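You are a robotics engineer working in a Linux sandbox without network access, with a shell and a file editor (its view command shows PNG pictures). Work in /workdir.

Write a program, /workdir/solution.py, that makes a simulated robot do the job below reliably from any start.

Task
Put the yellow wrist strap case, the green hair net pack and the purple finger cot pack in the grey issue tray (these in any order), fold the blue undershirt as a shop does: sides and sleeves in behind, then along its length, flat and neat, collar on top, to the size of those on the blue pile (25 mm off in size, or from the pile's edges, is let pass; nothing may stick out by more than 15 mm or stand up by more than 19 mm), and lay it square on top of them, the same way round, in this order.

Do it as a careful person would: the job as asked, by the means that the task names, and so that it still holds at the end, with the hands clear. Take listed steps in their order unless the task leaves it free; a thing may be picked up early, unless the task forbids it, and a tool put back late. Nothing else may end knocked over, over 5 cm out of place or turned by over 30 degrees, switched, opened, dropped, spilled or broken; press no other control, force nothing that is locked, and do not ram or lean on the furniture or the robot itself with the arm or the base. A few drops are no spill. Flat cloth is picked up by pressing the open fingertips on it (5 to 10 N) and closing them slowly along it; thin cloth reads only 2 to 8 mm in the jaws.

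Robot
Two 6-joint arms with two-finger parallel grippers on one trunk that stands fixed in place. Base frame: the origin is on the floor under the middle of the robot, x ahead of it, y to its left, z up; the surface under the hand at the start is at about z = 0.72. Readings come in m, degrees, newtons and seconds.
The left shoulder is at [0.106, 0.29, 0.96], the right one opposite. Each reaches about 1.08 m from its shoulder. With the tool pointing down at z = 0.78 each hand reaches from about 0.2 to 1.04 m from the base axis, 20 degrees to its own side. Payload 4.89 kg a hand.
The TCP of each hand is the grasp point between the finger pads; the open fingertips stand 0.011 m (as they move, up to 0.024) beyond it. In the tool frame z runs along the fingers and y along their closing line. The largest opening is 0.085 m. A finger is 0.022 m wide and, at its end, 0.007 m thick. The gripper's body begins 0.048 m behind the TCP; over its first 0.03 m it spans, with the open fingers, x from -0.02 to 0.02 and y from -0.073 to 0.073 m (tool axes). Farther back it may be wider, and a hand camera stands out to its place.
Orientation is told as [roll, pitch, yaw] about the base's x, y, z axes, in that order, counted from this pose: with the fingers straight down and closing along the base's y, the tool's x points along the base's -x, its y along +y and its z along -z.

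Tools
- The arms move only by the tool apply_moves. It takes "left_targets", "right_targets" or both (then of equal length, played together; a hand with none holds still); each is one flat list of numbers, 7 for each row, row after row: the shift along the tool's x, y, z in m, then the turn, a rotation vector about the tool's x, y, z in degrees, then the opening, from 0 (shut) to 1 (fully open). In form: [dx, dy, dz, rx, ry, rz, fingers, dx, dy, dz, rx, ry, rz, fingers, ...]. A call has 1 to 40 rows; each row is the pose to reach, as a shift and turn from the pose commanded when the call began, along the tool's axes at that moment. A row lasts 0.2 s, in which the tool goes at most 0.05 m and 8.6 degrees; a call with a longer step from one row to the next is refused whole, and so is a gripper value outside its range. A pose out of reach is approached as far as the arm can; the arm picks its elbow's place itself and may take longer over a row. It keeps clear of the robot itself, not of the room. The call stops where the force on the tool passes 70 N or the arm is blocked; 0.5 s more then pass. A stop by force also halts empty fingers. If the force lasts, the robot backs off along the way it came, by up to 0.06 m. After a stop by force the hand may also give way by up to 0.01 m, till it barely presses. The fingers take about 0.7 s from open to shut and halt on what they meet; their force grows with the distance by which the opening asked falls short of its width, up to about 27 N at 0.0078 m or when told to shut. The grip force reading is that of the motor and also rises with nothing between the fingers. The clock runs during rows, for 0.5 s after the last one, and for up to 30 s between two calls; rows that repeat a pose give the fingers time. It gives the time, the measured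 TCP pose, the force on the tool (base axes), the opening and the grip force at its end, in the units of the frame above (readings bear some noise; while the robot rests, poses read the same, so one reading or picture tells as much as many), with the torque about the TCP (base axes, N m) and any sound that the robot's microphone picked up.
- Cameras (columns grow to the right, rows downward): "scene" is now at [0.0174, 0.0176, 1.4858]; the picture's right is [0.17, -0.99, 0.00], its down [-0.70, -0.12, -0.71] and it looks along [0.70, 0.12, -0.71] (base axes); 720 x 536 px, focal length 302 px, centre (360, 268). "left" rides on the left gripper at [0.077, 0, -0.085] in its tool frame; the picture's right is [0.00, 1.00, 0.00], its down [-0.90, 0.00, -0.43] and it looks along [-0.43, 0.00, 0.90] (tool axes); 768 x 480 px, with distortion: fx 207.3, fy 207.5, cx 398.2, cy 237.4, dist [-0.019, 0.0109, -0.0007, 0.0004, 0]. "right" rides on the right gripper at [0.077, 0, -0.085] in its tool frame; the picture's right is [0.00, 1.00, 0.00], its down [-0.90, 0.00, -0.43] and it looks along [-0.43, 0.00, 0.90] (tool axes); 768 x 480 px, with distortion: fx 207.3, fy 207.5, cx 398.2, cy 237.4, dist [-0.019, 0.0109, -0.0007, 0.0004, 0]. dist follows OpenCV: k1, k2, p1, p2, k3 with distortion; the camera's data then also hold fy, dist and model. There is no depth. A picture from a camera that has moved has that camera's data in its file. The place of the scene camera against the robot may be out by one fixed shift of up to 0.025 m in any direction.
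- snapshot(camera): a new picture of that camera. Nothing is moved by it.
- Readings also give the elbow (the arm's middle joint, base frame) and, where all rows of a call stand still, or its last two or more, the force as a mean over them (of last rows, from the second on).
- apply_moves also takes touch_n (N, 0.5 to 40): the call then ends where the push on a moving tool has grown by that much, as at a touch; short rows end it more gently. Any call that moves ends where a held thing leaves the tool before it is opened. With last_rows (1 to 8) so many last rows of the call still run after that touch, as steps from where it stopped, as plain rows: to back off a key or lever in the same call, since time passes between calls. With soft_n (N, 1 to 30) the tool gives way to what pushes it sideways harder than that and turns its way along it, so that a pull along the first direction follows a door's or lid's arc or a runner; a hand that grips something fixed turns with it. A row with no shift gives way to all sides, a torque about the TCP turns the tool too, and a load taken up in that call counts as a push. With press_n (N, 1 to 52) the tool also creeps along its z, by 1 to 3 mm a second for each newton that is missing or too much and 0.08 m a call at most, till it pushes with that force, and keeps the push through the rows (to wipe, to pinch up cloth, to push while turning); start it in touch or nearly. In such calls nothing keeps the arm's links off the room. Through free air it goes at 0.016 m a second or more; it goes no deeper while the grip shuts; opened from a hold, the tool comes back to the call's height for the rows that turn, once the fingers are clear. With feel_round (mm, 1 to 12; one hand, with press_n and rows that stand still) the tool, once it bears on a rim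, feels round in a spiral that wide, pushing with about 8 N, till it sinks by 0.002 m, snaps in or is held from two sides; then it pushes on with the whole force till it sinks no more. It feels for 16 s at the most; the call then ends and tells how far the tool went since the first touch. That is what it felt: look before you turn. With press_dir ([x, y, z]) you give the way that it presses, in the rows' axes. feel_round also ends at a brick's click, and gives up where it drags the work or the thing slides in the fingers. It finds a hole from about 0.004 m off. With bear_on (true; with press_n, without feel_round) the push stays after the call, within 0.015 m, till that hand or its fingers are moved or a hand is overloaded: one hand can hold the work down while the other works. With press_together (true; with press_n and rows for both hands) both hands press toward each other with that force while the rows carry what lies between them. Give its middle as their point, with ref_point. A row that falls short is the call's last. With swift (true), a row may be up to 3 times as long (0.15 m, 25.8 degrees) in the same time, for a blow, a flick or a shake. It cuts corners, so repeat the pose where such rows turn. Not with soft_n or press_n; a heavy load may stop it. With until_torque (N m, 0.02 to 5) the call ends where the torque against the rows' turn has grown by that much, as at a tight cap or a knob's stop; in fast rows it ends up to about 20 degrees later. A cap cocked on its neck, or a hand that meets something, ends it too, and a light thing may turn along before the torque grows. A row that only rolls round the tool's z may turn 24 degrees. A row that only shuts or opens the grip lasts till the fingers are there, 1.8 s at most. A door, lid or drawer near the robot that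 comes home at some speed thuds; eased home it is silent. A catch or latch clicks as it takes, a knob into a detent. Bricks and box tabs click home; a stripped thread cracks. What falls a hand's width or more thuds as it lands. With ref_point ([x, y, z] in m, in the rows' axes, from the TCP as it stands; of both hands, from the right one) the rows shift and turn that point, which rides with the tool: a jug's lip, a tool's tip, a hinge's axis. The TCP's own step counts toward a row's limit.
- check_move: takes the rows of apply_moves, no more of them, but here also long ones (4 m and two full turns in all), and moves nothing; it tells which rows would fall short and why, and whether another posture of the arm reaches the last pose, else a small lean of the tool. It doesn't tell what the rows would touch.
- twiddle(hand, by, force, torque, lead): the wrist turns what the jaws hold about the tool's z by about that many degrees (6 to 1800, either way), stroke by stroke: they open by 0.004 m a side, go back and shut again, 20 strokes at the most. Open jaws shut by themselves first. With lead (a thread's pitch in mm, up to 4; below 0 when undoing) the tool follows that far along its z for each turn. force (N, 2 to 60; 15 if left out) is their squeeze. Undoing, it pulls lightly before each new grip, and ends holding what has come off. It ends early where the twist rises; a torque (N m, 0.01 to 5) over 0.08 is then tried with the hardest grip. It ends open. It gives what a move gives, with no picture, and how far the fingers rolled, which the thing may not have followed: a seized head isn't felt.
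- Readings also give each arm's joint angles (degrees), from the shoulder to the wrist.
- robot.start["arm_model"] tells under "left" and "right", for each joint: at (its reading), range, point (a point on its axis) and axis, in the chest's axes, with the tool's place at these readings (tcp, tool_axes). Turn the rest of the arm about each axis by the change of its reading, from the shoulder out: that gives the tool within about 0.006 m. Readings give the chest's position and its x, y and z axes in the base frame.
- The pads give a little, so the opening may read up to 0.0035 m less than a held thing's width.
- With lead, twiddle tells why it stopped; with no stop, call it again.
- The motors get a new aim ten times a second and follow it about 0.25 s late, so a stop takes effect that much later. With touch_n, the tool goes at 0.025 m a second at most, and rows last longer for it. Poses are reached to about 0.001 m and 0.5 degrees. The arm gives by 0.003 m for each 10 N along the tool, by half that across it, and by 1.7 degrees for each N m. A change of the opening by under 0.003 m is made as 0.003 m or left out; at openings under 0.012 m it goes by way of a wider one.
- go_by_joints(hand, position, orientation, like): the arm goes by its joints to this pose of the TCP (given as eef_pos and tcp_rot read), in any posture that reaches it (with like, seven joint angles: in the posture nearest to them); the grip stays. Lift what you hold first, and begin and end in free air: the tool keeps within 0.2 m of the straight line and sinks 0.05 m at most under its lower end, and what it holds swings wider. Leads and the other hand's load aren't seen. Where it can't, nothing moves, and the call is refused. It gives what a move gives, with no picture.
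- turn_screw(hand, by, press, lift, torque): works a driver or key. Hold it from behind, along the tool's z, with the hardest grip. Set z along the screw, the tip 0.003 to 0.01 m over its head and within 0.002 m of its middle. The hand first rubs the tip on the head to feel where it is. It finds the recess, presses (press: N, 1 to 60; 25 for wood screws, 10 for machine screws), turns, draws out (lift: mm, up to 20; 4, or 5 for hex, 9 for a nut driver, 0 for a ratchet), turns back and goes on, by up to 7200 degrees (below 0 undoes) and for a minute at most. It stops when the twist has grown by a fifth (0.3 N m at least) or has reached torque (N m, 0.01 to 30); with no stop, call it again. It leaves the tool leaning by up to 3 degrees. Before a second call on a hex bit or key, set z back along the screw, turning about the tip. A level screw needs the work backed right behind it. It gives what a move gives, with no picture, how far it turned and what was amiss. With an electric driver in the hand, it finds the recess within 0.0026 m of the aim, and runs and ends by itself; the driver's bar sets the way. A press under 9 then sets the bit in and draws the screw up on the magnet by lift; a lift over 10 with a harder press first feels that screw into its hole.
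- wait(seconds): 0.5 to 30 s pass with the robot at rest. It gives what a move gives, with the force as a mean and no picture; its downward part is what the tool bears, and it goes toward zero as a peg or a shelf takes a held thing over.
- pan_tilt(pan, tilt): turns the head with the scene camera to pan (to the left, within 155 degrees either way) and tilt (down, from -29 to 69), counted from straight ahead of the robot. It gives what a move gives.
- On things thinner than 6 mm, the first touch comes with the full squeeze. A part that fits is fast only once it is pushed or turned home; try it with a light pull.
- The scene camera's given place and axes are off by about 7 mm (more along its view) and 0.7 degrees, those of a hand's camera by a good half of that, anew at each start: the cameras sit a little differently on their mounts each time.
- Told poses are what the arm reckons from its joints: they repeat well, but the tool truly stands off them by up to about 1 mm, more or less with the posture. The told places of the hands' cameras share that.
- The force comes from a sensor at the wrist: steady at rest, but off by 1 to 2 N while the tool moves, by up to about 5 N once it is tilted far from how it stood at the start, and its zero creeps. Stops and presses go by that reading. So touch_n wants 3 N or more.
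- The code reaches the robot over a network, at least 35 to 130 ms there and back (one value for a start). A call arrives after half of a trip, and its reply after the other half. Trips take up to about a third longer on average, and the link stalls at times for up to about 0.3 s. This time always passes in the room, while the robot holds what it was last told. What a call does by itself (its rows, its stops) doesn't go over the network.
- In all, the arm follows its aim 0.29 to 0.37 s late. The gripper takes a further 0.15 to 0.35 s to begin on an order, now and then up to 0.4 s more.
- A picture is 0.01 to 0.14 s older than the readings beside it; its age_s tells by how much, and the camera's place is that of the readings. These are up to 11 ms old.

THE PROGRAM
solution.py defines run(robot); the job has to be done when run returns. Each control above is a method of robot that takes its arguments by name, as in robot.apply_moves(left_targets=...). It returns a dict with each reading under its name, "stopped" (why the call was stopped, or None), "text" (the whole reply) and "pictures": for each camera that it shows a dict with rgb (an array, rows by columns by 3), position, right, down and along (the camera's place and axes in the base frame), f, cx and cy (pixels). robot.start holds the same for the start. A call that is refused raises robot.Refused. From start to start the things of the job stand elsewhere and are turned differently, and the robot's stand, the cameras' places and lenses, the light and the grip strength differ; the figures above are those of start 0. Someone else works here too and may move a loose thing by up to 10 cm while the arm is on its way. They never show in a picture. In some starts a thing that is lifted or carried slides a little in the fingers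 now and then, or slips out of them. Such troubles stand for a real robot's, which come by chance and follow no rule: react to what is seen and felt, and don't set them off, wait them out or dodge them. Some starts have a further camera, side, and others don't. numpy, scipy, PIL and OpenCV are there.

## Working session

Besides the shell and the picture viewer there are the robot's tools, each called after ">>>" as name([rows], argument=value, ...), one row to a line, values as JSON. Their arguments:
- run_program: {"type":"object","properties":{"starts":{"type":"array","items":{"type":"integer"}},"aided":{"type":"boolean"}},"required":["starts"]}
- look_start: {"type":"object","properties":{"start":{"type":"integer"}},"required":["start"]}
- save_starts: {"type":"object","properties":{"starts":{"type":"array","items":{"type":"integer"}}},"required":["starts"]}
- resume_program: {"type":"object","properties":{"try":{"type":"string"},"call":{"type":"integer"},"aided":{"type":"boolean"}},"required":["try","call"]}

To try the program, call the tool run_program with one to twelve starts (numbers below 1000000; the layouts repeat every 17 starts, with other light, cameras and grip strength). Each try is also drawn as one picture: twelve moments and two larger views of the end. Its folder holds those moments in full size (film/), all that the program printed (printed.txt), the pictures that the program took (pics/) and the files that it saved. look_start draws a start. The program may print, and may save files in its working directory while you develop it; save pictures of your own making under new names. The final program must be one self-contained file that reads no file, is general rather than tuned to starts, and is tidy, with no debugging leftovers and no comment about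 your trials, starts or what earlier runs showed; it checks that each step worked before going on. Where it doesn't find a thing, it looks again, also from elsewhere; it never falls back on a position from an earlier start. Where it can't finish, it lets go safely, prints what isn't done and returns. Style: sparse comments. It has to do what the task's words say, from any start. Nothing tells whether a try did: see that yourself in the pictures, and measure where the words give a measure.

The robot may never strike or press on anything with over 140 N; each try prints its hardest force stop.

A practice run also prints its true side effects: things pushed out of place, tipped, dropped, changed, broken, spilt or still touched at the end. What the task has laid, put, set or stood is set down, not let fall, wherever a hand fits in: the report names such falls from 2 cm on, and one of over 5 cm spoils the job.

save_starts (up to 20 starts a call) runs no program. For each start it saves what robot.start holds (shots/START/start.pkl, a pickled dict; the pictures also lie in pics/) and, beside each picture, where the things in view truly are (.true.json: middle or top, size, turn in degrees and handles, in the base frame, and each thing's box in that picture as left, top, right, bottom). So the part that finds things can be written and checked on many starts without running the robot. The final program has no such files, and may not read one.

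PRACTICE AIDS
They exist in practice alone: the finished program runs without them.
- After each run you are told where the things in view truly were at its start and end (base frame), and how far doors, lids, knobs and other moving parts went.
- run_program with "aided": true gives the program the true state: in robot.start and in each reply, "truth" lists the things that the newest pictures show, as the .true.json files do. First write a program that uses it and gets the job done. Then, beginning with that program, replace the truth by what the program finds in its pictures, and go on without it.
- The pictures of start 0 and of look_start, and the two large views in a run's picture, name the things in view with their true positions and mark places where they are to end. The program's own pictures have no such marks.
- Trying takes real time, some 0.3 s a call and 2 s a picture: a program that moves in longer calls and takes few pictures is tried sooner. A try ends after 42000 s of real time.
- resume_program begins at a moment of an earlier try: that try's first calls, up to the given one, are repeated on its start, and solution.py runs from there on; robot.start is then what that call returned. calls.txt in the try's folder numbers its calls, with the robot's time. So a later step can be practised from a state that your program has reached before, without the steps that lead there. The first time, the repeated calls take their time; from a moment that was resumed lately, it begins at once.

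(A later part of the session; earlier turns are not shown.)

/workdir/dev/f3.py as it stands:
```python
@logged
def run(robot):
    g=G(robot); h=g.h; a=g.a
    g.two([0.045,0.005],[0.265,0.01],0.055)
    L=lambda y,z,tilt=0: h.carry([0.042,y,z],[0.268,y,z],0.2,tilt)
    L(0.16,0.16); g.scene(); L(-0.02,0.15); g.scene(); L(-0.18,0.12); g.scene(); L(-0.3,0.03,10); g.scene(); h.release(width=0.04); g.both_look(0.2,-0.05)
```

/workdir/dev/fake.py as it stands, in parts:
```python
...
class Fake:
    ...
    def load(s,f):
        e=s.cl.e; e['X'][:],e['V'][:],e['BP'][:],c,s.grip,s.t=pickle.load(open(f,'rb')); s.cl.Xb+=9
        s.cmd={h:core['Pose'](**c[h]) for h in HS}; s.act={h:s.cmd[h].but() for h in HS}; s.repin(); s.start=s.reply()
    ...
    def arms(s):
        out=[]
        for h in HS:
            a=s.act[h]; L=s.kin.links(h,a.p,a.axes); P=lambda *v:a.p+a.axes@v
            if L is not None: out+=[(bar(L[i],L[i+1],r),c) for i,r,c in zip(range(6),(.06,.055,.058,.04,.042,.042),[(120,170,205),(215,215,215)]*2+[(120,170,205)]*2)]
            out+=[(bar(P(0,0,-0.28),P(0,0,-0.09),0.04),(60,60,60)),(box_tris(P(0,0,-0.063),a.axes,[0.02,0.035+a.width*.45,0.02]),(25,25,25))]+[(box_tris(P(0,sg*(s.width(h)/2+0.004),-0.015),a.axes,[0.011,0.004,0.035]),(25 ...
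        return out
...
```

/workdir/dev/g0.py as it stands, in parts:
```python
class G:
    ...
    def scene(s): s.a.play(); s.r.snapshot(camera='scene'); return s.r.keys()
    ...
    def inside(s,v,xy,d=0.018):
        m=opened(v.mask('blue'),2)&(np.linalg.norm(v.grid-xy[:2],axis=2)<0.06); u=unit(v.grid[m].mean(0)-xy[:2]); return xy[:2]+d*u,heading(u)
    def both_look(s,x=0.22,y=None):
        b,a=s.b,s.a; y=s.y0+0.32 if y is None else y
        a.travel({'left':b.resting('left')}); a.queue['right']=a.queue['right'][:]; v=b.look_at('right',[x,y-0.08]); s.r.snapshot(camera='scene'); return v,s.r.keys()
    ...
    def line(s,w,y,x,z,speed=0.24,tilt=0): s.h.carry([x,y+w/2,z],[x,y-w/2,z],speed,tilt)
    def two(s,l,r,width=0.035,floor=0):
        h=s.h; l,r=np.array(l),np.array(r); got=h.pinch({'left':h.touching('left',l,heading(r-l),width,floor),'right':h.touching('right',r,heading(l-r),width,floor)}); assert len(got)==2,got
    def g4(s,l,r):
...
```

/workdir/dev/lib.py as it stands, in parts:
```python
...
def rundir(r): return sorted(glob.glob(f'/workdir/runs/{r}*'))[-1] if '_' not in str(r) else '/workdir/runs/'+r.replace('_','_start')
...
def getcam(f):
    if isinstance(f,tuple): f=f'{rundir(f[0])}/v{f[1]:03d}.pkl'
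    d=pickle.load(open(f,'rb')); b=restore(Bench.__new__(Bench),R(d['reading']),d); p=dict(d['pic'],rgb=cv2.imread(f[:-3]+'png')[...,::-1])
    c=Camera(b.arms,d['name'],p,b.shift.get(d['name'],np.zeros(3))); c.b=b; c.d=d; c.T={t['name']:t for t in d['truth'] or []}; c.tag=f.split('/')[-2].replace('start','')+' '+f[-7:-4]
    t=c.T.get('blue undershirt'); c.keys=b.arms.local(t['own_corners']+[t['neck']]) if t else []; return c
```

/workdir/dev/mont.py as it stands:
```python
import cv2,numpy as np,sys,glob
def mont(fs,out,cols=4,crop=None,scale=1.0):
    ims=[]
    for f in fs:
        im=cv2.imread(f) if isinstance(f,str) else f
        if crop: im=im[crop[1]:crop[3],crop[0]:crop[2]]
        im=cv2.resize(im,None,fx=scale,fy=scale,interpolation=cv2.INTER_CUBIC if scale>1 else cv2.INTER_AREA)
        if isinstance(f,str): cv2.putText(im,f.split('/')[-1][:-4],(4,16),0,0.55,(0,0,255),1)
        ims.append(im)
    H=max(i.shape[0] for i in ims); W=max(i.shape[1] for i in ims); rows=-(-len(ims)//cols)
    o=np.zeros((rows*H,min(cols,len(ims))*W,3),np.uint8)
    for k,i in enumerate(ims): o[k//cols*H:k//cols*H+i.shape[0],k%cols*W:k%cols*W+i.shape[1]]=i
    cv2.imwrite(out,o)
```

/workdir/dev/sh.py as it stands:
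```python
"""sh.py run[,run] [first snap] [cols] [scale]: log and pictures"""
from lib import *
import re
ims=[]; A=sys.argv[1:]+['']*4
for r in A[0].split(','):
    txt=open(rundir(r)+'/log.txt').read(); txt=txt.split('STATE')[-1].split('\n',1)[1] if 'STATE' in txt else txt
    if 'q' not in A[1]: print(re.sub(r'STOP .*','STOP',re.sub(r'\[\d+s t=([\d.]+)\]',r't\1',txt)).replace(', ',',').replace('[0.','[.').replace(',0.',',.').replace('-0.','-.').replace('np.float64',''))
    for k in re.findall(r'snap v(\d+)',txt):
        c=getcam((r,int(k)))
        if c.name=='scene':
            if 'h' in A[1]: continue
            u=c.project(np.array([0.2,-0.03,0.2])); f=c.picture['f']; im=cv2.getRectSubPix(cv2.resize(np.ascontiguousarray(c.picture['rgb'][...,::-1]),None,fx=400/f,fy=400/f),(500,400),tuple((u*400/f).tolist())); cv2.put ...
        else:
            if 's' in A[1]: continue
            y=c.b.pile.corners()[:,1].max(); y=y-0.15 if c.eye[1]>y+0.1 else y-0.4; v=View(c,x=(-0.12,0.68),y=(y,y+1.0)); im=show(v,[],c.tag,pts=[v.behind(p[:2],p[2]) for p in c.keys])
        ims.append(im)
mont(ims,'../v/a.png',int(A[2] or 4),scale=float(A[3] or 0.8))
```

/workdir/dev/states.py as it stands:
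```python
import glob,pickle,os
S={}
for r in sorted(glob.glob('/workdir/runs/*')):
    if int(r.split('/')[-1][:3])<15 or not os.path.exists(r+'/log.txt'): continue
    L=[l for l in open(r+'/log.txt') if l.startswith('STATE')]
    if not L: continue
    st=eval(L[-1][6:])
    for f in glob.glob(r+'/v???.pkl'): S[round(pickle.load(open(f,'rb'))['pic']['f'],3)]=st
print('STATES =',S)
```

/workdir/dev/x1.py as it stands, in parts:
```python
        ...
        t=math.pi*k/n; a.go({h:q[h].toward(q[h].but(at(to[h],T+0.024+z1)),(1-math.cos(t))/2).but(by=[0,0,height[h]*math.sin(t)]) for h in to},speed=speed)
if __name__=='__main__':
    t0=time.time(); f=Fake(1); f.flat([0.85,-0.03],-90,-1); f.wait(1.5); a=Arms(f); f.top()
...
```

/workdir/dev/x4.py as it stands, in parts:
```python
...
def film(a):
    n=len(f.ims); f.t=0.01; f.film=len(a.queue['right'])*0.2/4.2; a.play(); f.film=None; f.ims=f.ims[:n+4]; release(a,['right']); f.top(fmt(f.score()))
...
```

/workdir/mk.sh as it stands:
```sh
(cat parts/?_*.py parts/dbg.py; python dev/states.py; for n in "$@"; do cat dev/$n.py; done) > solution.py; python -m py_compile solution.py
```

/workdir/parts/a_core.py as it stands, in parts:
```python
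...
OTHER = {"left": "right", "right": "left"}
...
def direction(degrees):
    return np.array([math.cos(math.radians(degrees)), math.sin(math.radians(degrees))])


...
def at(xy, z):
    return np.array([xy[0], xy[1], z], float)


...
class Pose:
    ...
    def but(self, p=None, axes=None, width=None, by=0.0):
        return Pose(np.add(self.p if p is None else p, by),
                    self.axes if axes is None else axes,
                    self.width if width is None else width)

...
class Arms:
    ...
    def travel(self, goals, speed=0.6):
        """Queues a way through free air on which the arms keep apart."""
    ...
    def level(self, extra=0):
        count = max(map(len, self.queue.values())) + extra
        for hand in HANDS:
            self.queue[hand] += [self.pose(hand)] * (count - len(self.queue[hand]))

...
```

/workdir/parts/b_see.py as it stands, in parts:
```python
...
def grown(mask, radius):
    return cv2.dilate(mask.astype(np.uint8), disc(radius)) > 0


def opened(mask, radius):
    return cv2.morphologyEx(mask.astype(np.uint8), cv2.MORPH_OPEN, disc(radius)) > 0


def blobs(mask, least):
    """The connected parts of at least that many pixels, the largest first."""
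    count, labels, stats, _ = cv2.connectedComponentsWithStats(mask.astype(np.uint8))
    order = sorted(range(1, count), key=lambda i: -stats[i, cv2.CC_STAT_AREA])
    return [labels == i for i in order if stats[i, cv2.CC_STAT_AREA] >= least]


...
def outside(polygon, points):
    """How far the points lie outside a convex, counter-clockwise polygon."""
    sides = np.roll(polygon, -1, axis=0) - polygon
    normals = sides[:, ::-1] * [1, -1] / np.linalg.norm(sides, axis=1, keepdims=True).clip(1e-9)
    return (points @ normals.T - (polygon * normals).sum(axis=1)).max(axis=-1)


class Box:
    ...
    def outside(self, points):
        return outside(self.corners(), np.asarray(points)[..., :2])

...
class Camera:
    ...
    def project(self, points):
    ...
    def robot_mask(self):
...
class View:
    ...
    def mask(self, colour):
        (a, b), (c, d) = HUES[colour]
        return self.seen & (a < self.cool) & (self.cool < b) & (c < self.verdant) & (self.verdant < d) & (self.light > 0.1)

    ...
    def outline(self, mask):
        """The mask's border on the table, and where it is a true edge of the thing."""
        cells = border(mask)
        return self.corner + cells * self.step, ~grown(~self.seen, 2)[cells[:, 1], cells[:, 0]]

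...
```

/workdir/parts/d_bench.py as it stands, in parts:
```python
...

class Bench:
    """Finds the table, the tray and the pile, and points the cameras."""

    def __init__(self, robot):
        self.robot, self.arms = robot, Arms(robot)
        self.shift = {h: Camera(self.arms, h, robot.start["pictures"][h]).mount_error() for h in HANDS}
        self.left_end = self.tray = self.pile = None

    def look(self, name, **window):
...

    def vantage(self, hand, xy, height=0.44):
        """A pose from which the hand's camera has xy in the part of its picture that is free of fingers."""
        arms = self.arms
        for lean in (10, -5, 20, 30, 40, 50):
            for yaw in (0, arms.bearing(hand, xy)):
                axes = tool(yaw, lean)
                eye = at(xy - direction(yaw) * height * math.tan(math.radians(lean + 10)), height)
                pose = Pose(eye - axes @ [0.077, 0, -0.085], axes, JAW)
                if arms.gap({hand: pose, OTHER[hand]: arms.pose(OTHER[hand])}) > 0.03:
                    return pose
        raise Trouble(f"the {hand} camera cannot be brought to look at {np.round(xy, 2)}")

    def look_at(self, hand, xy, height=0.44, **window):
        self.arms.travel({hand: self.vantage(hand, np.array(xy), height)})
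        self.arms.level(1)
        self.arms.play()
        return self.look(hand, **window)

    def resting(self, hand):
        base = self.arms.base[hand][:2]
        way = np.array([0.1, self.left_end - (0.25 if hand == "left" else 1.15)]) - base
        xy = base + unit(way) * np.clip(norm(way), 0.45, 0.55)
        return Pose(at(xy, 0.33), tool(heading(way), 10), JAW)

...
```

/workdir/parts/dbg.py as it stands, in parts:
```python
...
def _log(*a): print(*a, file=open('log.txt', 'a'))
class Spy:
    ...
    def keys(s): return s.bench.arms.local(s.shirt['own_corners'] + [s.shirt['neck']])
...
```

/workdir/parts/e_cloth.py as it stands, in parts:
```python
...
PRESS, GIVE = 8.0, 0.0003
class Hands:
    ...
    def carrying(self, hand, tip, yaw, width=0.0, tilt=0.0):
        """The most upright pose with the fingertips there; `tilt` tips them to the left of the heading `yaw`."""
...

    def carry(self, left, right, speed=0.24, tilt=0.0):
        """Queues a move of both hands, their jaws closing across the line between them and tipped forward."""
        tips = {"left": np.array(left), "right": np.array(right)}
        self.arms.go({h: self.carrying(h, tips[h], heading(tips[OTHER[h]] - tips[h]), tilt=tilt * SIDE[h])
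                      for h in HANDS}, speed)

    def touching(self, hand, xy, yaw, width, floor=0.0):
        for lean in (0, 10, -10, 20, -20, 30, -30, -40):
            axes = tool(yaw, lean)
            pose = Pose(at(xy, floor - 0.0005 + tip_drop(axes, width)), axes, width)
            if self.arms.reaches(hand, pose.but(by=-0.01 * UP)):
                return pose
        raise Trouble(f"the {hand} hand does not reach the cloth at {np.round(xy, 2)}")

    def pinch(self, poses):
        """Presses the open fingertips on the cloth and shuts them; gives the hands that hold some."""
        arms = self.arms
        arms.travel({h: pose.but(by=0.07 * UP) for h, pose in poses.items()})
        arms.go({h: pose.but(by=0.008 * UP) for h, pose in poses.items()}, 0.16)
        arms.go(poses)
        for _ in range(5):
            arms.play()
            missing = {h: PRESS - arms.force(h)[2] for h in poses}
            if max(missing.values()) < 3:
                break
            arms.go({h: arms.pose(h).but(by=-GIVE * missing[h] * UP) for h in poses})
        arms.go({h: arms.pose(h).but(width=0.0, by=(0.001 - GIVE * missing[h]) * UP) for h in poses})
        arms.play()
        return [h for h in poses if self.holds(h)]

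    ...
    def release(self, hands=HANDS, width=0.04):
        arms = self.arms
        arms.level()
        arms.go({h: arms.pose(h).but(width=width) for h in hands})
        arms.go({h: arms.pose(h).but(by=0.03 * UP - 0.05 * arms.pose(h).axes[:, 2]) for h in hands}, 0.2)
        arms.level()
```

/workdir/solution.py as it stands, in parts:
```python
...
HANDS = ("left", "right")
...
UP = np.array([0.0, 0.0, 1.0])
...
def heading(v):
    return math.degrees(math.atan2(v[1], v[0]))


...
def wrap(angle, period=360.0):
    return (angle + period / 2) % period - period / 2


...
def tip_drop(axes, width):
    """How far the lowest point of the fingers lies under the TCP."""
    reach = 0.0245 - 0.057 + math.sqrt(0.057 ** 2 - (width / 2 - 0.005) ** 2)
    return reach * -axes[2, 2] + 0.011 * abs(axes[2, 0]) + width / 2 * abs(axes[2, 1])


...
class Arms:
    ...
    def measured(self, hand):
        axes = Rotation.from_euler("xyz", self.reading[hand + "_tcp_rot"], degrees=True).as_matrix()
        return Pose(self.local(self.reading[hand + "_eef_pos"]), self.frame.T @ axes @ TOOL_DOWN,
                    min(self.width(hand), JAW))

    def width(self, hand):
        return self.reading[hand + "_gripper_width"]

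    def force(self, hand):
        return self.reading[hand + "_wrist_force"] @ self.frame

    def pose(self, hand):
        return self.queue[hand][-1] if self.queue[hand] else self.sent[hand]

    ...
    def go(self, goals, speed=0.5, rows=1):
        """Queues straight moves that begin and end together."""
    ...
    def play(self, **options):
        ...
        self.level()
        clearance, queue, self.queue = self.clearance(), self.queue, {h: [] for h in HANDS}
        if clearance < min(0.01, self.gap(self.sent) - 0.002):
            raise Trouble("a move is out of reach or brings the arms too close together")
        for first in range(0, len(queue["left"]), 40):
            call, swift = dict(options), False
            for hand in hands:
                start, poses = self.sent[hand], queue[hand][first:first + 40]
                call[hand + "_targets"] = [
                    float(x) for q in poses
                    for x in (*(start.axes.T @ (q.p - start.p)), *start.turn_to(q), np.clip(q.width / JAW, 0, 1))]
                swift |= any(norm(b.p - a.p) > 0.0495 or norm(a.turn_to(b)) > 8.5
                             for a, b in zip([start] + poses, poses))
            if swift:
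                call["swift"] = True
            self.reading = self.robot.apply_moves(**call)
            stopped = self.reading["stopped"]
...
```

View /workdir/v/a.png

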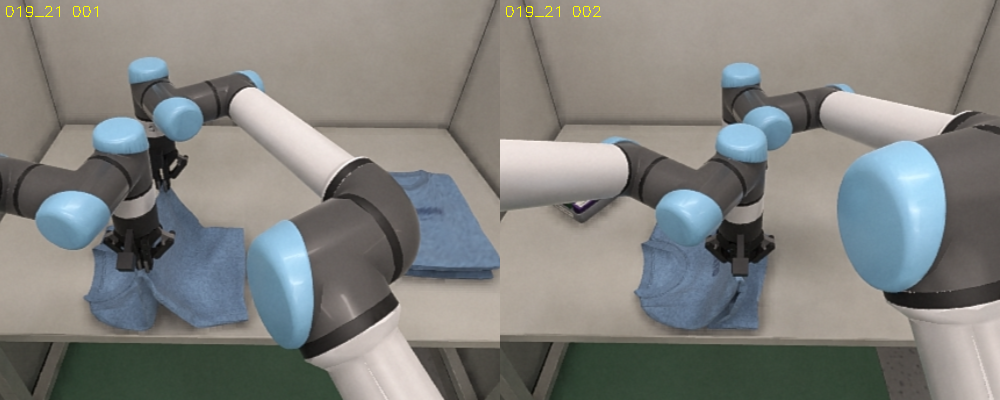

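```bash
cd /workdir && python - <<'E'
s=open('parts/e_cloth.py').read()
old=s[s.index("    def carry(self"):s.index("    def touching(")]
new='''    def yaw(self, hand):
        return heading(self.arms.pose(hand).axes[:, 1]) - 90

    def carry(self, left, right, speed=0.24, tilt=0.0):
        """Queues a move of both hands, their jaws closing across the line between them and tipped forward."""
        line, goals = heading(np.subtract(right, left)), {}
        for hand, tip in zip(HANDS, (left, right)):
            flipped = abs(wrap(self.yaw(hand) - line)) > 90
            goals[hand] = self.carrying(hand, np.array(tip), line + 180 * flipped, tilt=-tilt if flipped else tilt)
        self.arms.go(goals, speed)

'''
s=s.replace(old,new).replace("by=(0.001 - GIVE * missing[h]) * UP) for h in poses})","by=UP * (\n            tip_drop(pose.axes, 0.0) - tip_drop(pose.axes, pose.width) - GIVE * missing[h])) for h, pose in poses.items()})")
open('parts/e_cloth.py','w').write(s)
s=open('dev/g0.py').read()
s=s.replace("def two(s,l,r,width=0.035,floor=0):","def two(s,l,r,width=0.035,floor=0,flip=0):").replace("heading(l-r),width","heading(l-r)+flip,width")
open('dev/g0.py','w').write(s)
E
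sed -i 's/0.055)/0.055,flip=180)/' dev/f3.py; sh mk.sh g0 f3
cat > dev/dry.py <<'E'
"""dry.py run snap: runs solution.py's moves on a kinematic dummy from that snapshot's state"""
import sys,pickle,os,glob,numpy as np,cv2
from scipy.spatial.transform import Rotation as Ro
r,k=sys.argv[1],int(sys.argv[2]); D='/workdir/runs/'+r.replace('_','_start'); d=pickle.load(open(f'{D}/v{k:03d}.pkl','rb')); pics={}
for f in sorted(glob.glob(D+'/v???.pkl')):
    e=pickle.load(open(f,'rb'))
    if int(f[-7:-4])<=k or e['name'] not in pics: pics[e['name']]=dict(e['pic'],rgb=cv2.imread(f[:-3]+'png')[...,::-1])
T=np.diag([-1.,1,-1])
class Dummy:
    class Refused(Exception): pass
    def __init__(s): s.start=s.l=dict(d['reading'],truth=d['truth'],stopped=None,pictures=pics)
    def snapshot(s,camera): return dict(s.l,pictures={camera:pics.get(camera) or pics['scene']})
    def pan_tilt(s,**k): return s.l
    def apply_moves(s,**kw):
        l=dict(s.l)
        for h in ('left','right'):
            if h+'_targets' in kw:
                q=np.array(kw[h+'_targets'][-7:]); n=len(kw[h+'_targets'])//7; A=Ro.from_euler('xyz',l[h+'_tcp_rot'],degrees=True).as_matrix()@T
                l[h+'_eef_pos']=l[h+'_eef_pos']+A@q[:3]; l[h+'_tcp_rot']=Ro.from_matrix(A@Ro.from_rotvec(q[3:6],degrees=True).as_matrix()@T).as_euler('xyz',degrees=True)
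                l[h+'_gripper_width']=round(max(q[6]*0.085,0.004),4); l[h+'_wrist_force']=np.array([0,0,8.])
        l['time_s']=round(l['time_s']+0.5+0.2*n,1); s.l=l; return l
os.chdir('/tmp'); os.system('rm -f log.txt'); g={}; exec(open('/workdir/solution.py').read(),g); g['run'](Dummy()); print(open('log.txt').read()[-int((sys.argv+[300])[3]):])
E
python dev/dry.py 017_21 7
```

```text
wall 11:13:02
] w0.085 
  snap v005 right [[0.089, -0.258, 0.004], [0.136, -0.215, 0.004], [0.091, 0.22, 0.001], [0.179, 0.169, 0.005], [0.144, 0.331, 0.002]] top 0.754
  snap v006 scene [[0.089, -0.258, 0.004], [0.136, -0.215, 0.004], [0.091, 0.22, 0.001], [0.179, 0.169, 0.005], [0.144, 0.331, 0.002]] top 0.754
```

>>> resume_program(try="017_start21", call=116, aided=true)

```text
start 21: the program ran to its end; ended at 191 s after 14 calls; force stops 0; side effects: none; picture: runs/020_start21/film.png
truly, at the start (base frame, m): yellow wrist strap case middle [0.678, 0.432, 0.733], turned -84.0 degrees; tray top [0.888, 0.401, 0.724], turned -123.0 degrees; green hair net pack middle [0.568, 0.374, 0.735], turned -91.0 degrees; purple finger cot pack middle [0.488, 0.367, 0.735], turned 80.0 degrees; blue undershirt middle [0.69, -0.026, 0.759], its own corners (two of the hem, then the upper outer ends) [[0.561, 0.005, 0.722], [0.642, -0.012, 0.722], [0.684, -0.096, 0.721], [0.598, 0.086, 0.721]], the middle of its top edge [0.811, -0.023, 0.722], 14% lying open; grey issue tray middle [0.888, 0.401, 0.737], turned -123.0 degrees
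truly, at the end (base frame, m): yellow wrist strap case middle [0.922, 0.375, 0.737], turned -33.0 degrees; tray top [0.888, 0.4, 0.724], turned -123.0 degrees; green hair net pack middle [0.858, 0.448, 0.739], turned -33.0 degrees; purple finger cot pack middle [0.828, 0.399, 0.739], turned 146.0 degrees; blue undershirt middle [0.627, -0.196, 0.738], its own corners (two of the hem, then the upper outer ends) [[0.544, -0.201, 0.724], [0.603, -0.165, 0.723], [0.569, -0.107, 0.721], [0.641, -0.15, 0.752]], the middle of its top edge [0.626, -0.004, 0.722], 27% lying open
wall 11:13:16
```

```bash
cd /workdir/dev && python sh.py 020_21 "" 3 1
```

```text
#1 t175.0 7 |l [.046,.004,.023] F[-.6,.3,7.3] w0.0557 |r [.267,.01,.024] F[-.2,-.9,10.4] w0.0557 
#2 t177.3 1 |l [.046,.004,.028] F[-.1,1.2,8.7] w0.008 |r [.267,.011,.029] F[-.1,-.8,11.3] w0.0108 
#3 t179.2 6 |l [.042,.16,.185] F[1.1,-.5,-.6] w0.0047 |r [.268,.161,.183] F[.0,-.2,-.4] w0.0065 
  snap v001 scene [[.091,.013,.004],[.143,.056,.004],[.095,.201,.001],[.185,.16,.012],[.147,.318,.002]] top 0.902
#4 t181.8 5 |l [.043,-.019,.175] F[.8,-.4,-.3] w0.0047 |r [.268,-.018,.174] F[-.7,-.2,-.4] w0.0065 
  snap v002 scene [[.082,-.016,.004],[.141,.018,.003],[.107,.095,.001],[.181,.053,.025],[.162,.206,.002]] top 0.892
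#5 t183.6 5 |l [.043,-.179,.145] F[.7,1.0,-.2] w0.0047 |r [.269,-.179,.144] F[.7,-1.1,-.5] w0.0065 
  snap v003 scene [[.082,-.134,.004],[.143,-.099,.003],[.107,-.029,.001],[.181,-.072,.027],[.162,.08,.002]] top 0.861
#6 t185.9 4 |l [.044,-.303,.055] F[1.4,.4,.4] w0.0047 |r [.269,-.302,.054] F[-1.2,-.3,.2] w0.0065 
  snap v004 scene [[.084,-.202,.004],[.143,-.165,.003],[.109,-.107,.001],[.181,-.151,.033],[.166,-.004,.002]] top 0.773
#7 t190.9 13 |l [.101,.37,.33] F[.2,.1,.3] w0.0851 |r [.13,-.129,.369] F[-.4,-1.1,-.2] w0.0851 
  snap v005 right [[.084,-.201,.004],[.143,-.165,.003],[.109,-.107,.001],[.181,-.15,.032],[.166,-.004,.002]] top 0.768
  snap v006 scene [[.084,-.201,.004],[.143,-.165,.003],[.109,-.107,.001],[.181,-.15,.032],[.166,-.004,.002]] top 0.768
```

View /workdir/v/a.png

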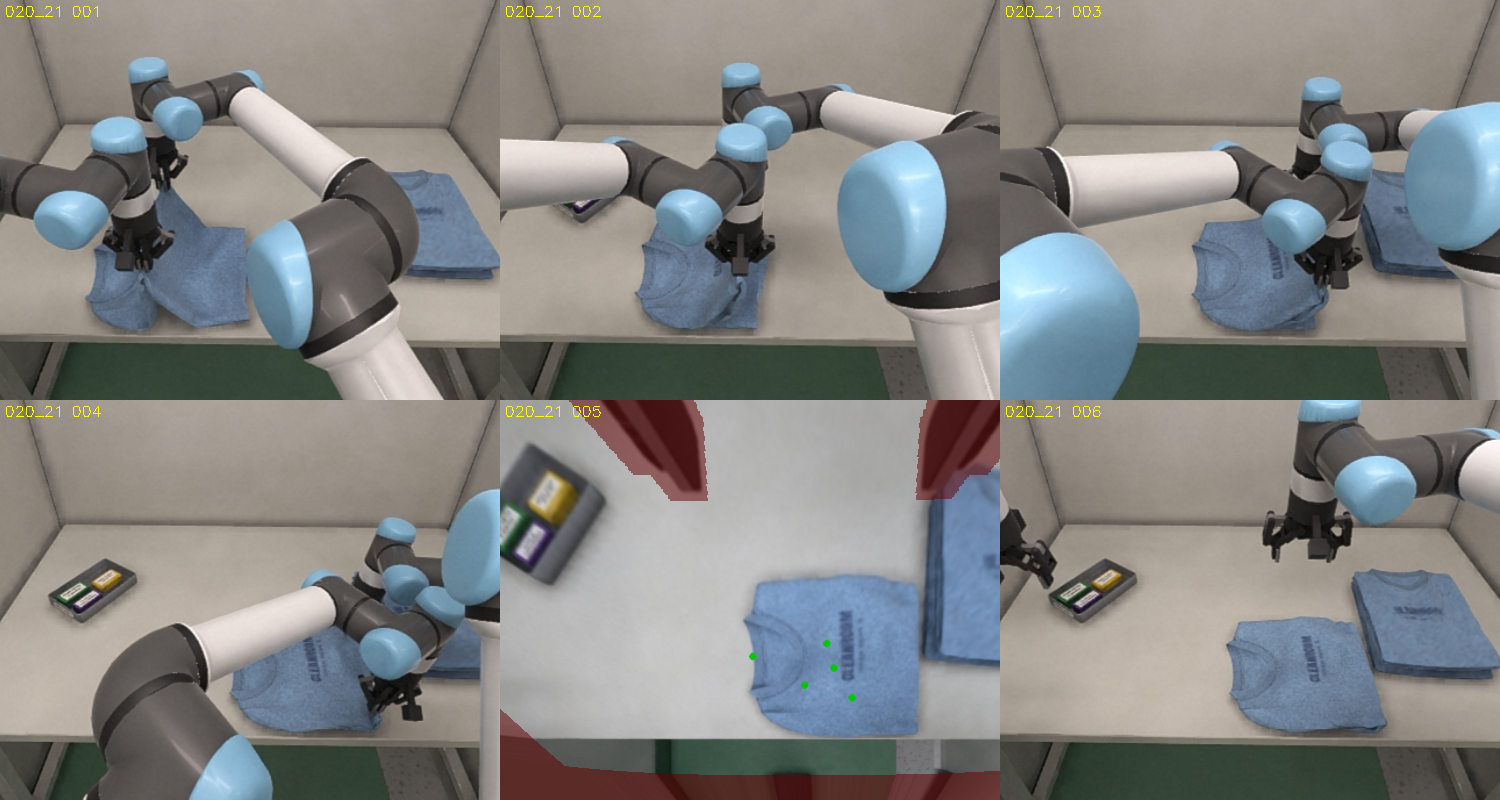

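```bash
cd /workdir/dev && python - <<'E'
from lib import *
for k in (('020_21',6),('017_21',7)):
    c=getcam(k); print(c.T['blue undershirt']); 
print(list(c.T))
ims=[]
for k in (('020_21',6),('017_21',7)):
    c=getcam(k); u=c.project(np.array([0.2,-0.15,0.])); im=cv2.getRectSubPix(np.ascontiguousarray(c.picture['rgb'][...,::-1]),(330,170),tuple(u.tolist())); ims.append(cv2.resize(im,None,fx=2.5,fy=2.5,interpolation=cv2.INTER_CUBIC))
mont(ims,'../v/a.png',2,scale=1)
E
ls ../runs/020_start21/film; python -c "
import cv2;print(cv2.imread('/workdir/runs/020_start21/film.png').shape)"; cat fm.py rv.py
```

```text
{'name': 'blue undershirt', 'centre': [0.627, -0.196, 0.738], 'corners': [[0.476, -0.319, 0.744], [0.752, -0.318, 0.744], [0.762, -0.021, 0.737], [0.494, -0.04, 0.726]], 'top_z': 0.768, 'own_corners': [[0.544, -0.201, 0.724], [0.603, -0.165, 0.723], [0.569, -0.107, 0.721], [0.641, -0.15, 0.752]], 'lies_open': 0.27, 'neck': [0.626, -0.004, 0.722]}
{'name': 'blue undershirt', 'centre': [0.621, 0.029, 0.728], 'corners': [[0.488, -0.31, 0.739], [0.732, -0.298, 0.737], [0.742, 0.319, 0.736], [0.491, 0.304, 0.744]], 'top_z': 0.754, 'own_corners': [[0.549, -0.258, 0.724], [0.596, -0.215, 0.724], [0.551, 0.22, 0.721], [0.639, 0.169, 0.725]], 'lies_open': 0.51, 'neck': [0.604, 0.331, 0.722]}
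['yellow wrist strap case', 'tray', 'green hair net pack', 'purple finger cot pack', 'blue undershirt']
00_173s.png
01_173s.png
02_173s.png
03_173s.png
04_179s.png
05_182s.png
06_182s.png
07_184s.png
08_186s.png
09_191s.png
10_191s.png
11_191s.png
(1000, 1280, 3)
from mont import *
d=sorted(glob.glob(f'/workdir/runs/{sys.argv[1]}*'))[-1]; fs=sorted(glob.glob(d+'/film/*.png')); sel=eval(sys.argv[2]); mont([fs[i] for i in sel],'/workdir/v/a.png',min(len(sel),int(sys.argv[4]) if len(sys.argv)>4 else 4),crop=eval(sys.argv[3]) if len(sys.argv)>3 else None)
import sys,glob
from mont import mont
from cam import *
ims=[]
for r in sys.argv[1].split(','):
  for f in sorted(glob.glob(f'/workdir/runs/{r}*start4/pics/*scene.png')):
    p=load(f); im=cv2.imread(f)[60:440,230:690].copy(); cv2.putText(im,r+' '+f[-13:-10],(4,24),0,0.8,(0,0,255),2); ims.append(im)
mont(ims,'/workdir/v/a.png',5,scale=0.72)
```

View /workdir/v/a.png

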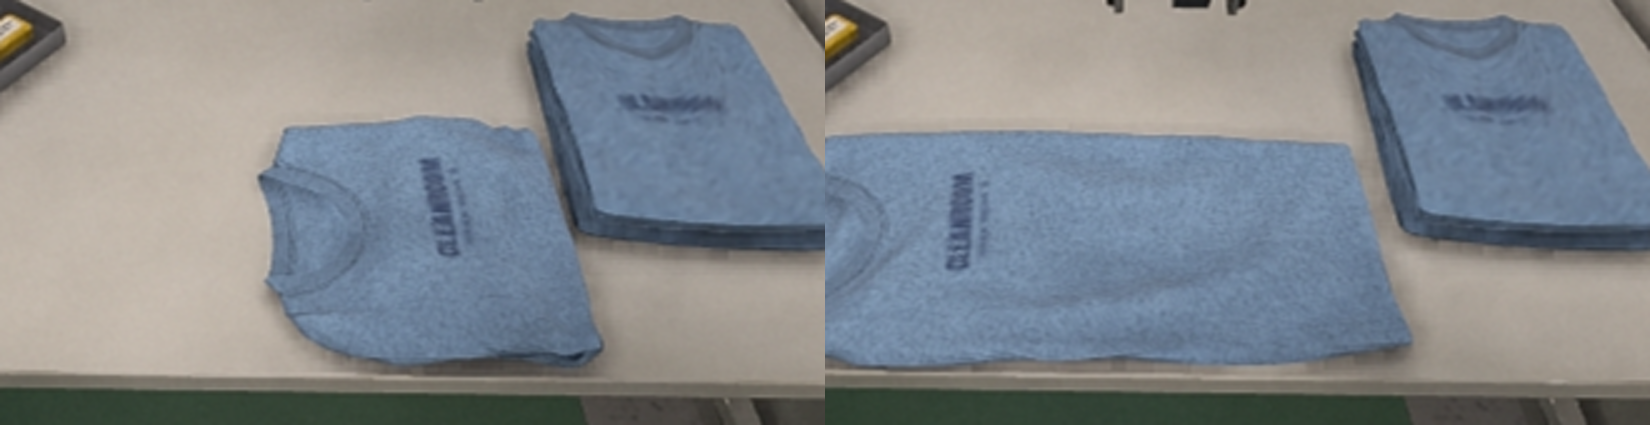

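```bash
cd /workdir && cat >> dev/g0.py <<'E'
    def stereo(s,x,y,hand='right',z=0.0):
        s.a.travel({OTHER[hand]:s.b.resting(OTHER[hand])})
        for dx,dy in ((0.06,0.07),(0.06,-0.07),(0.13,0)): v=s.b.look_at(hand,[x+dx,y+dy],0.27+z)
        _log('STEREO',s.r.k,x,y,z); return v
    def press(s,xy,yaw,width=0.0,floor=0.0,hand='right'):
        p=s.h.touching(hand,xy,yaw,width,floor+0.002); a=s.a; a.travel({hand:p.but(by=0.055*UP)}); a.go({hand:p},0.2); a.level(1); a.go({hand:p.but(by=0.055*UP)})
E
cat > dev/st.py <<'E'
"""st.py run[,run]: height maps of the STEREO sets"""
from lib import *
import re
def heights(cams,x,y,z0,half=0.23):
    g=np.stack(np.meshgrid(np.arange(x+half,x-half,-0.00125),np.arange(y+half,y-half,-0.00125),indexing='ij'),-1).astype(np.float32); zs=np.arange(z0-0.01,z0+0.08,0.002); B=lambda a,s:cv2.GaussianBlur(a,(0,0),s)
    gr=[np.log(np.float32(c.picture['rgb']).mean(2)+2) for c in cams]; ms=[1-c.robot_mask() for c in cams]; S=[]
    for z in zs:
        P=[c.project(np.insert(g,2,z,axis=2)) for c in cams]; I=[cv2.remap(a,p,None,cv2.INTER_CUBIC) for a,p in zip(gr,P)]; I=[B(a,0.8)-B(a,3) for a in I]; I=[a/np.sqrt(B(a*a,3)+1e-6)*cv2.remap(m,p,None,0) for a,m,p in zip(I,ms,P)]
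        S.append(B(sum(I[i]*I[j] for i in range(len(I)) for j in range(i)),5))
    S=ndimage.gaussian_filter1d(np.array(S),0.7,axis=0); Z=ndimage.median_filter(zs[S.argmax(0)],9); c=cams[-1]; rgb=cv2.remap(c.rgb,c.project(np.dstack([g,Z])),None,1)
    return g,Z-z0,rgb,S.max(0)
if __name__=='__main__':
  ims=[]
  for r in sys.argv[1].split(','):
    for k,x,y,z in re.findall(r'STEREO (\S+) (\S+) (\S+) (\S+)',open(rundir(r)+'/log.txt').read()):
        cams=[getcam((r,int(k)-i)) for i in (2,1,0)]; g,Z,rgb,q=heights(cams,float(x),float(y),float(z)); m=ndimage.binary_fill_holes(rgb[...,2]>1.3*rgb[...,0])
        if not float(z): m&=cams[0].b.pile.outside(g)>0.015
        m=~grown(~m,6)&(q>0.7); p=np.percentile(Z[m],[10,50,90,99.5])*1000; im=cv2.applyColorMap(np.uint8((Z/0.06).clip(0,1)*255),cv2.COLORMAP_JET); im[~m]=0; a=np.uint8(rgb.clip(0,255))[...,::-1].copy()
        t=cams[-1].T.get('blue undershirt'); cv2.putText(a,cams[-1].tag+(' top %d'%((t['top_z']-0.72-float(z))*1000) if t else ''),(4,16),0,0.5,(0,0,255),1); cv2.putText(im,'p10,50,90,max %d %d %d %d'%tuple(p),(4,16),0,0.5,(255,255,255),1); ims+=[a,im]
  mont(ims,'../v/a.png',4,scale=1)
E
cat > dev/f3.py <<'E'
@logged
def run(robot):
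    g=G(robot); h=g.h; a=g.a
    g.two([0.045,-0.003],[0.265,0.002],0.055,flip=180)
    L=lambda y,z,tilt=0,sp=0.2: h.carry([0.042,y,z],[0.268,y,z],sp,tilt)
    L(0.18,0.18); L(0.17,0.225); g.scene(); L(0.03,0.215,0,0.35); L(-0.12,0.15,0,0.3); g.scene(); L(-0.27,0.03,10); h.release(width=0.04); g.stereo(0.16,-0.12)
    for xy in ([0.03,-0.275],[0.06,-0.275],[0.03,-0.25],[0.03,-0.225],[0.03,-0.2],[0.275,-0.275]): g.press(xy,0)
    g.stereo(0.16,-0.12)
E
sh mk.sh g0 f3; python dev/dry.py 017_21 7 100
```

```text
wall 11:17:29
.091, 0.22, 0.001], [0.179, 0.169, 0.005], [0.144, 0.331, 0.002]] top 0.754
STEREO 8 0.16 -0.12 0.0
```

>>> resume_program(try="017_start21", call=116, aided=true)

```text
start 21: the program ran to its end; ended at 204 s after 19 calls; force stops 0; side effects: none; picture: runs/021_start21/film.png
truly, at the start (base frame, m): yellow wrist strap case middle [0.678, 0.432, 0.733], turned -84.0 degrees; tray top [0.888, 0.401, 0.724], turned -123.0 degrees; green hair net pack middle [0.568, 0.374, 0.735], turned -91.0 degrees; purple finger cot pack middle [0.488, 0.367, 0.735], turned 80.0 degrees; blue undershirt middle [0.69, -0.026, 0.759], its own corners (two of the hem, then the upper outer ends) [[0.561, 0.005, 0.722], [0.642, -0.012, 0.722], [0.684, -0.096, 0.721], [0.598, 0.086, 0.721]], the middle of its top edge [0.811, -0.023, 0.722], 14% lying open; grey issue tray middle [0.888, 0.401, 0.737], turned -123.0 degrees
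truly, at the end (base frame, m): yellow wrist strap case middle [0.922, 0.375, 0.737], turned -33.0 degrees; tray top [0.888, 0.4, 0.724], turned -123.0 degrees; green hair net pack middle [0.858, 0.448, 0.739], turned -33.0 degrees; purple finger cot pack middle [0.828, 0.399, 0.739], turned 146.0 degrees; blue undershirt middle [0.675, -0.16, 0.74], its own corners (two of the hem, then the upper outer ends) [[0.557, -0.124, 0.723], [0.672, -0.059, 0.738], [0.624, -0.062, 0.726], [0.611, -0.13, 0.735]], the middle of its top edge [0.613, 0.008, 0.722], 24% lying open; folded blue undershirt middle [0.786, -0.487, 0.769], turned -92.0 degrees; folded blue undershirt middle [0.803, -0.488, 0.749], turned -91.0 degrees; folded blue undershirt middle [0.797, -0.486, 0.729], turned -93.0 degrees
wall 11:17:39
```

```bash
cd /workdir/dev && python sh.py 021_21 "s" 3 0.8 && cp ../v/a.png ../v/b.png && python st.py 021_21
```

```text
#1 t175.0 7 |l [.046,-.004,.023] F[1.0,.7,6.5] w0.0557 |r [.267,.002,.024] F[-1.9,-1.1,12.1] w0.056 
#2 t176.9 1 |l [.046,-.004,.028] F[-.1,-.4,8.1] w0.0167 |r [.266,.002,.029] F[-.2,-.7,8.6] w0.0044 
#3 t180.1 9 |l [.042,.17,.25] F[1.0,.4,-.4] w0.0044 |r [.266,.17,.249] F[-1.0,-.5,-1.0] w0.0036 
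  snap v001 scene [[.084,.093,.008],[.187,.133,.003],[.144,.183,.001],[.107,.184,.028],[.152,.325,.002]] top 0.97
#4 t182.9 6 |l [.044,-.118,.176] F[.5,-.2,-.4] w0.0044 |r [.269,-.117,.174] F[-.5,-.2,.1] w0.0036 
  snap v002 scene [[.087,-.003,.004],[.207,.032,.012],[.159,.042,.002],[.132,-.017,.015],[.165,.128,.002]] top 0.896
#5 t188.8 18 |l [.1,.37,.33] F[.3,.2,-.3] w0.0851 |r [.214,-.05,.199] F[-.8,-.2,.3] w0.0851 
  snap v003 right [[.085,-.074,.005],[.211,-.042,.017],[.162,-.036,.005],[.132,-.093,.023],[.167,.038,.002]] top 0.773
#6 t191.0 3 |l [.1,.37,.33] F[.5,.2,-.1] w0.0851 |r [.213,-.189,.2] F[-.5,-.5,.1] w0.0851 
  snap v004 right [[.085,-.074,.005],[.211,-.042,.017],[.162,-.036,.005],[.132,-.093,.023],[.167,.038,.002]] top 0.773
#7 t192.2 2 |l [.1,.37,.331] F[.8,.2,.2] w0.0851 |r [.283,-.119,.2] F[-.8,-1.2,-.8] w0.0851 
  snap v005 right [[.085,-.074,.005],[.211,-.042,.017],[.162,-.036,.005],[.132,-.093,.023],[.167,.038,.002]] top 0.773
STEREO 5 0.16 -.12 0.0
#8 t200.9 39 |l [.1,.37,.33] F[.2,.3,-.5] w0.0851 |r [.213,-.048,.2] F[-.3,-.8,.0] w0.0851 
  snap v006 right [[.097,-.124,.003],[.212,-.059,.018],[.164,-.062,.006],[.151,-.13,.015],[.153,.008,.002]] top 0.778
#9 t202.4 3 |l [.1,.37,.33] F[.3,.5,.0] w0.0851 |r [.213,-.189,.2] F[-.2,-.2,-.3] w0.0851 
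  snap v007 right [[.097,-.124,.003],[.212,-.059,.018],[.164,-.062,.006],[.151,-.13,.015],[.153,.008,.002]] top 0.778
#10 t203.6 2 |l [.1,.37,.33] F[.8,-.6,.1] w0.0851 |r [.283,-.119,.2] F[.2,-1.2,-.2] w0.0851 
  snap v008 right [[.097,-.124,.003],[.212,-.059,.018],[.164,-.062,.006],[.151,-.13,.015],[.153,.008,.002]] top 0.778
STEREO 8 0.16 -.12 0.0
```

View /workdir/v/a.png

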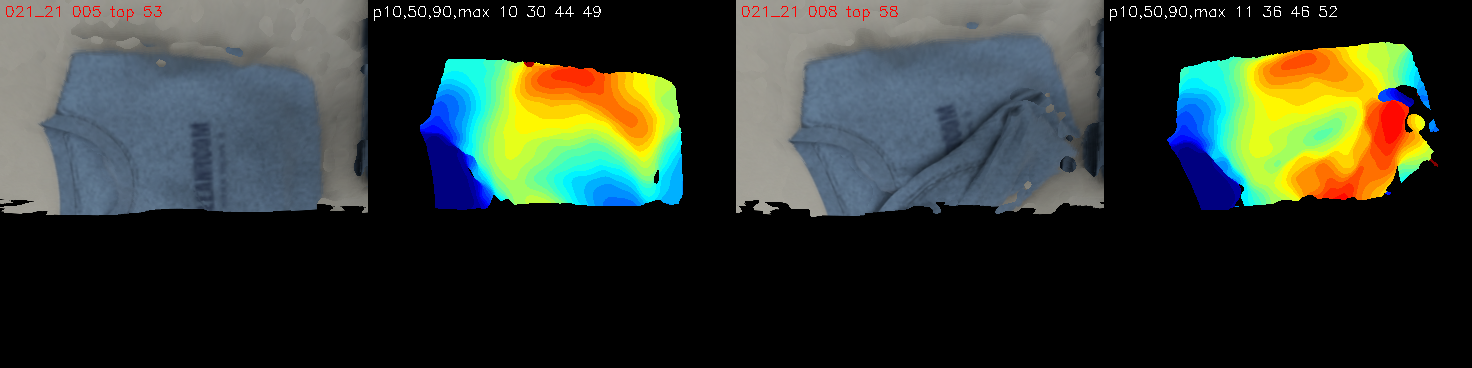

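View /workdir/v/b.png

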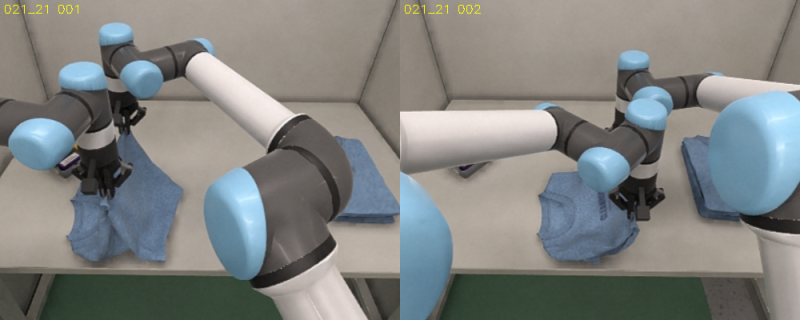

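```bash
cd /workdir && grep "157.2" runs/017_start21/calls.txt; sed -i 's/((0.06,0.07),(0.06,-0.07),(0.13,0)): v=s.b.look_at(hand,\[x+dx,y+dy\],0.27+z)/((0.02,0.08),(0.02,-0.08),(0.0,0)): v=s.b.look_at(hand,[x+dx,y+dy],0.27+z,leans=(-8,0,10,20))/' dev/g0.py
python - <<'E'
s=open('parts/d_bench.py').read()
s=s.replace("def vantage(self, hand, xy, height=0.44):","def vantage(self, hand, xy, height=0.44, leans=LOOK_LEANS):").replace("for lean in (10, -5, 20, 30, 40, 50):","for lean in leans:").replace("def look_at(self, hand, xy, height=0.44, **window):","def look_at(self, hand, xy, height=0.44, leans=LOOK_LEANS, **window):").replace("np.array(xy), height)})","np.array(xy), height, leans)})").replace("class Bench:","LOOK_LEANS = (10, -5, 20, 30, 40, 50)\n\n\nclass Bench:")
open('parts/d_bench.py','w').write(s)
E
cat >> dev/g0.py <<'E'
    def flat(s,w,end=0.47):
        a,h=s.a,s.h; y=s.y0+0.3; L=lambda *p,**k: s.line(w,y,*p,**k)
        L(-0.05,0.4,0.45); L(-0.08,0.08,0.45); a.level(1); L(0.05,0.05); L(end-0.05,0.07); s.line(w-0.025,y,end,0.05,tilt=-20); s.scene(); h.release(width=0.03); return s.both_look(0.26)
    def g5(s,v):
        a,h=s.a,s.h; c=s.r.keys(); m=blobs(opened(v.mask('blue'),2)&(s.b.pile.outside(v.grid)>0.012),100)[0]; p,_=v.outline(m)
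        S=s.inside(v,p[(p@direction(175)).argmax()],0.03)[0]; Hc=s.inside(v,p[(p@direction(235)).argmax()],0.025)[0]
        far=lambda y: p[abs(p[:,1]-y)<0.02][:,0].max()-0.004; xs=np.array([far(S[1]),far(Hc[1]+0.05)])-0.26; P=np.array([S,Hc]); d=xs-P[:,0]; _log('g5',P,xs,d)
        s.two(S,Hc); M=lambda f,zf,z0,tilt,dx=0: h.carry(*[[0.035+dx+f*d[i],P[i,1],z0+zf*d[i]] for i in (0,1)],0.2,tilt)
        h.carry(at(S,0.025)-[0.02,0,0],at(Hc,0.025)-[0.02,0,0],0.2,20); M(-1,0,0.025,20); s.scene(); M(-0.5,0.6,0.02,10); M(0.1,0.85,0.01,0); s.scene(); M(0.6,0.45,0.02,-20); M(1,0,0.035,-40,-0.02); s.scene(); h.release(width=0.03); return s.both_look(0.18)
E
cat > dev/f3.py <<'E'
@logged
def run(robot):
    g=G(robot); h=g.h; a=g.a
    g.g5(g.flat(0.595)); g.stereo(0.16,0.12)
E
sh mk.sh g0 f3; python dev/dry.py 017_21 1 600
```

```text
104 157.2 s apply_moves
105 157.2 s snapshot
wall 11:23:11
Traceback (most recent call last):
  File "<string>", line 891, in run
  File "<string>", line 959, in run
  File "<string>", line 951, in g5
AttributeError: 'tuple' object has no attribute 'mask'

op 1.253
#2 [0s t=165.2] 14 |l [0.1,0.37,0.33] F[0.0,0.0,8.0] w0.085 |r [0.19,-0.067,0.37] F[0.0,0.0,8.0] w0.085 
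  snap v002 right [[0.15, -0.269, 0.461], [0.143, -0.246, 0.106], [0.194, 0.212, 0.044], [0.108, 0.164, 0.337], [0.16, 0.327, 0.409]] top 1.253
  snap v003 scene [[0.15, -0.269, 0.461], [0.143, -0.246, 0.106], [0.194, 0.212, 0.044], [0.108, 0.164, 0.337], [0.16, 0.327, 0.409]] top 1.253
Traceback (most recent call last):
  File "<string>", line 891, in run
  File "<string>", line 959, in run
  File "<string>", line 951, in g5
AttributeError: 'tuple' object has no attribute 'mask'
```

```bash
cd /workdir && sed -i 's/g.flat(0.595))/g.flat(0.595)[0])/' dev/f3.py; sh mk.sh g0 f3; python dev/dry.py 016_21 5 100 | tail -8
```

```text
  File "<string>", line 422, in __init__
Trouble: the right camera does not see the table

 in look
  File "<string>", line 422, in __init__
Trouble: the right camera does not see the table
```

>>> resume_program(try="017_start21", call=105, aided=true)

```text
start 21: the program ran to its end; ended at 191 s after 23 calls; force stops 0; side effects: none; picture: runs/022_start21/film.png
truly, at the start (base frame, m): yellow wrist strap case middle [0.678, 0.432, 0.733], turned -84.0 degrees; tray top [0.888, 0.401, 0.724], turned -123.0 degrees; green hair net pack middle [0.568, 0.374, 0.735], turned -91.0 degrees; purple finger cot pack middle [0.488, 0.367, 0.735], turned 80.0 degrees; blue undershirt middle [0.69, -0.026, 0.759], its own corners (two of the hem, then the upper outer ends) [[0.561, 0.005, 0.722], [0.642, -0.012, 0.722], [0.684, -0.096, 0.721], [0.598, 0.086, 0.721]], the middle of its top edge [0.811, -0.023, 0.722], 14% lying open; grey issue tray middle [0.888, 0.401, 0.737], turned -123.0 degrees
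truly, at the end (base frame, m): yellow wrist strap case middle [0.922, 0.375, 0.737], turned -33.0 degrees; tray top [0.888, 0.4, 0.724], turned -123.0 degrees; green hair net pack middle [0.858, 0.448, 0.739], turned -33.0 degrees; purple finger cot pack middle [0.828, 0.399, 0.739], turned 146.0 degrees; blue undershirt middle [0.596, 0.03, 0.73], its own corners (two of the hem, then the upper outer ends) [[0.662, -0.247, 0.727], [0.65, -0.272, 0.735], [0.676, 0.221, 0.753], [0.521, 0.163, 0.732]], the middle of its top edge [0.608, 0.325, 0.722], 45% lying open; grey issue tray middle [0.888, 0.4, 0.737], turned -123.0 degrees
wall 11:24:37
```

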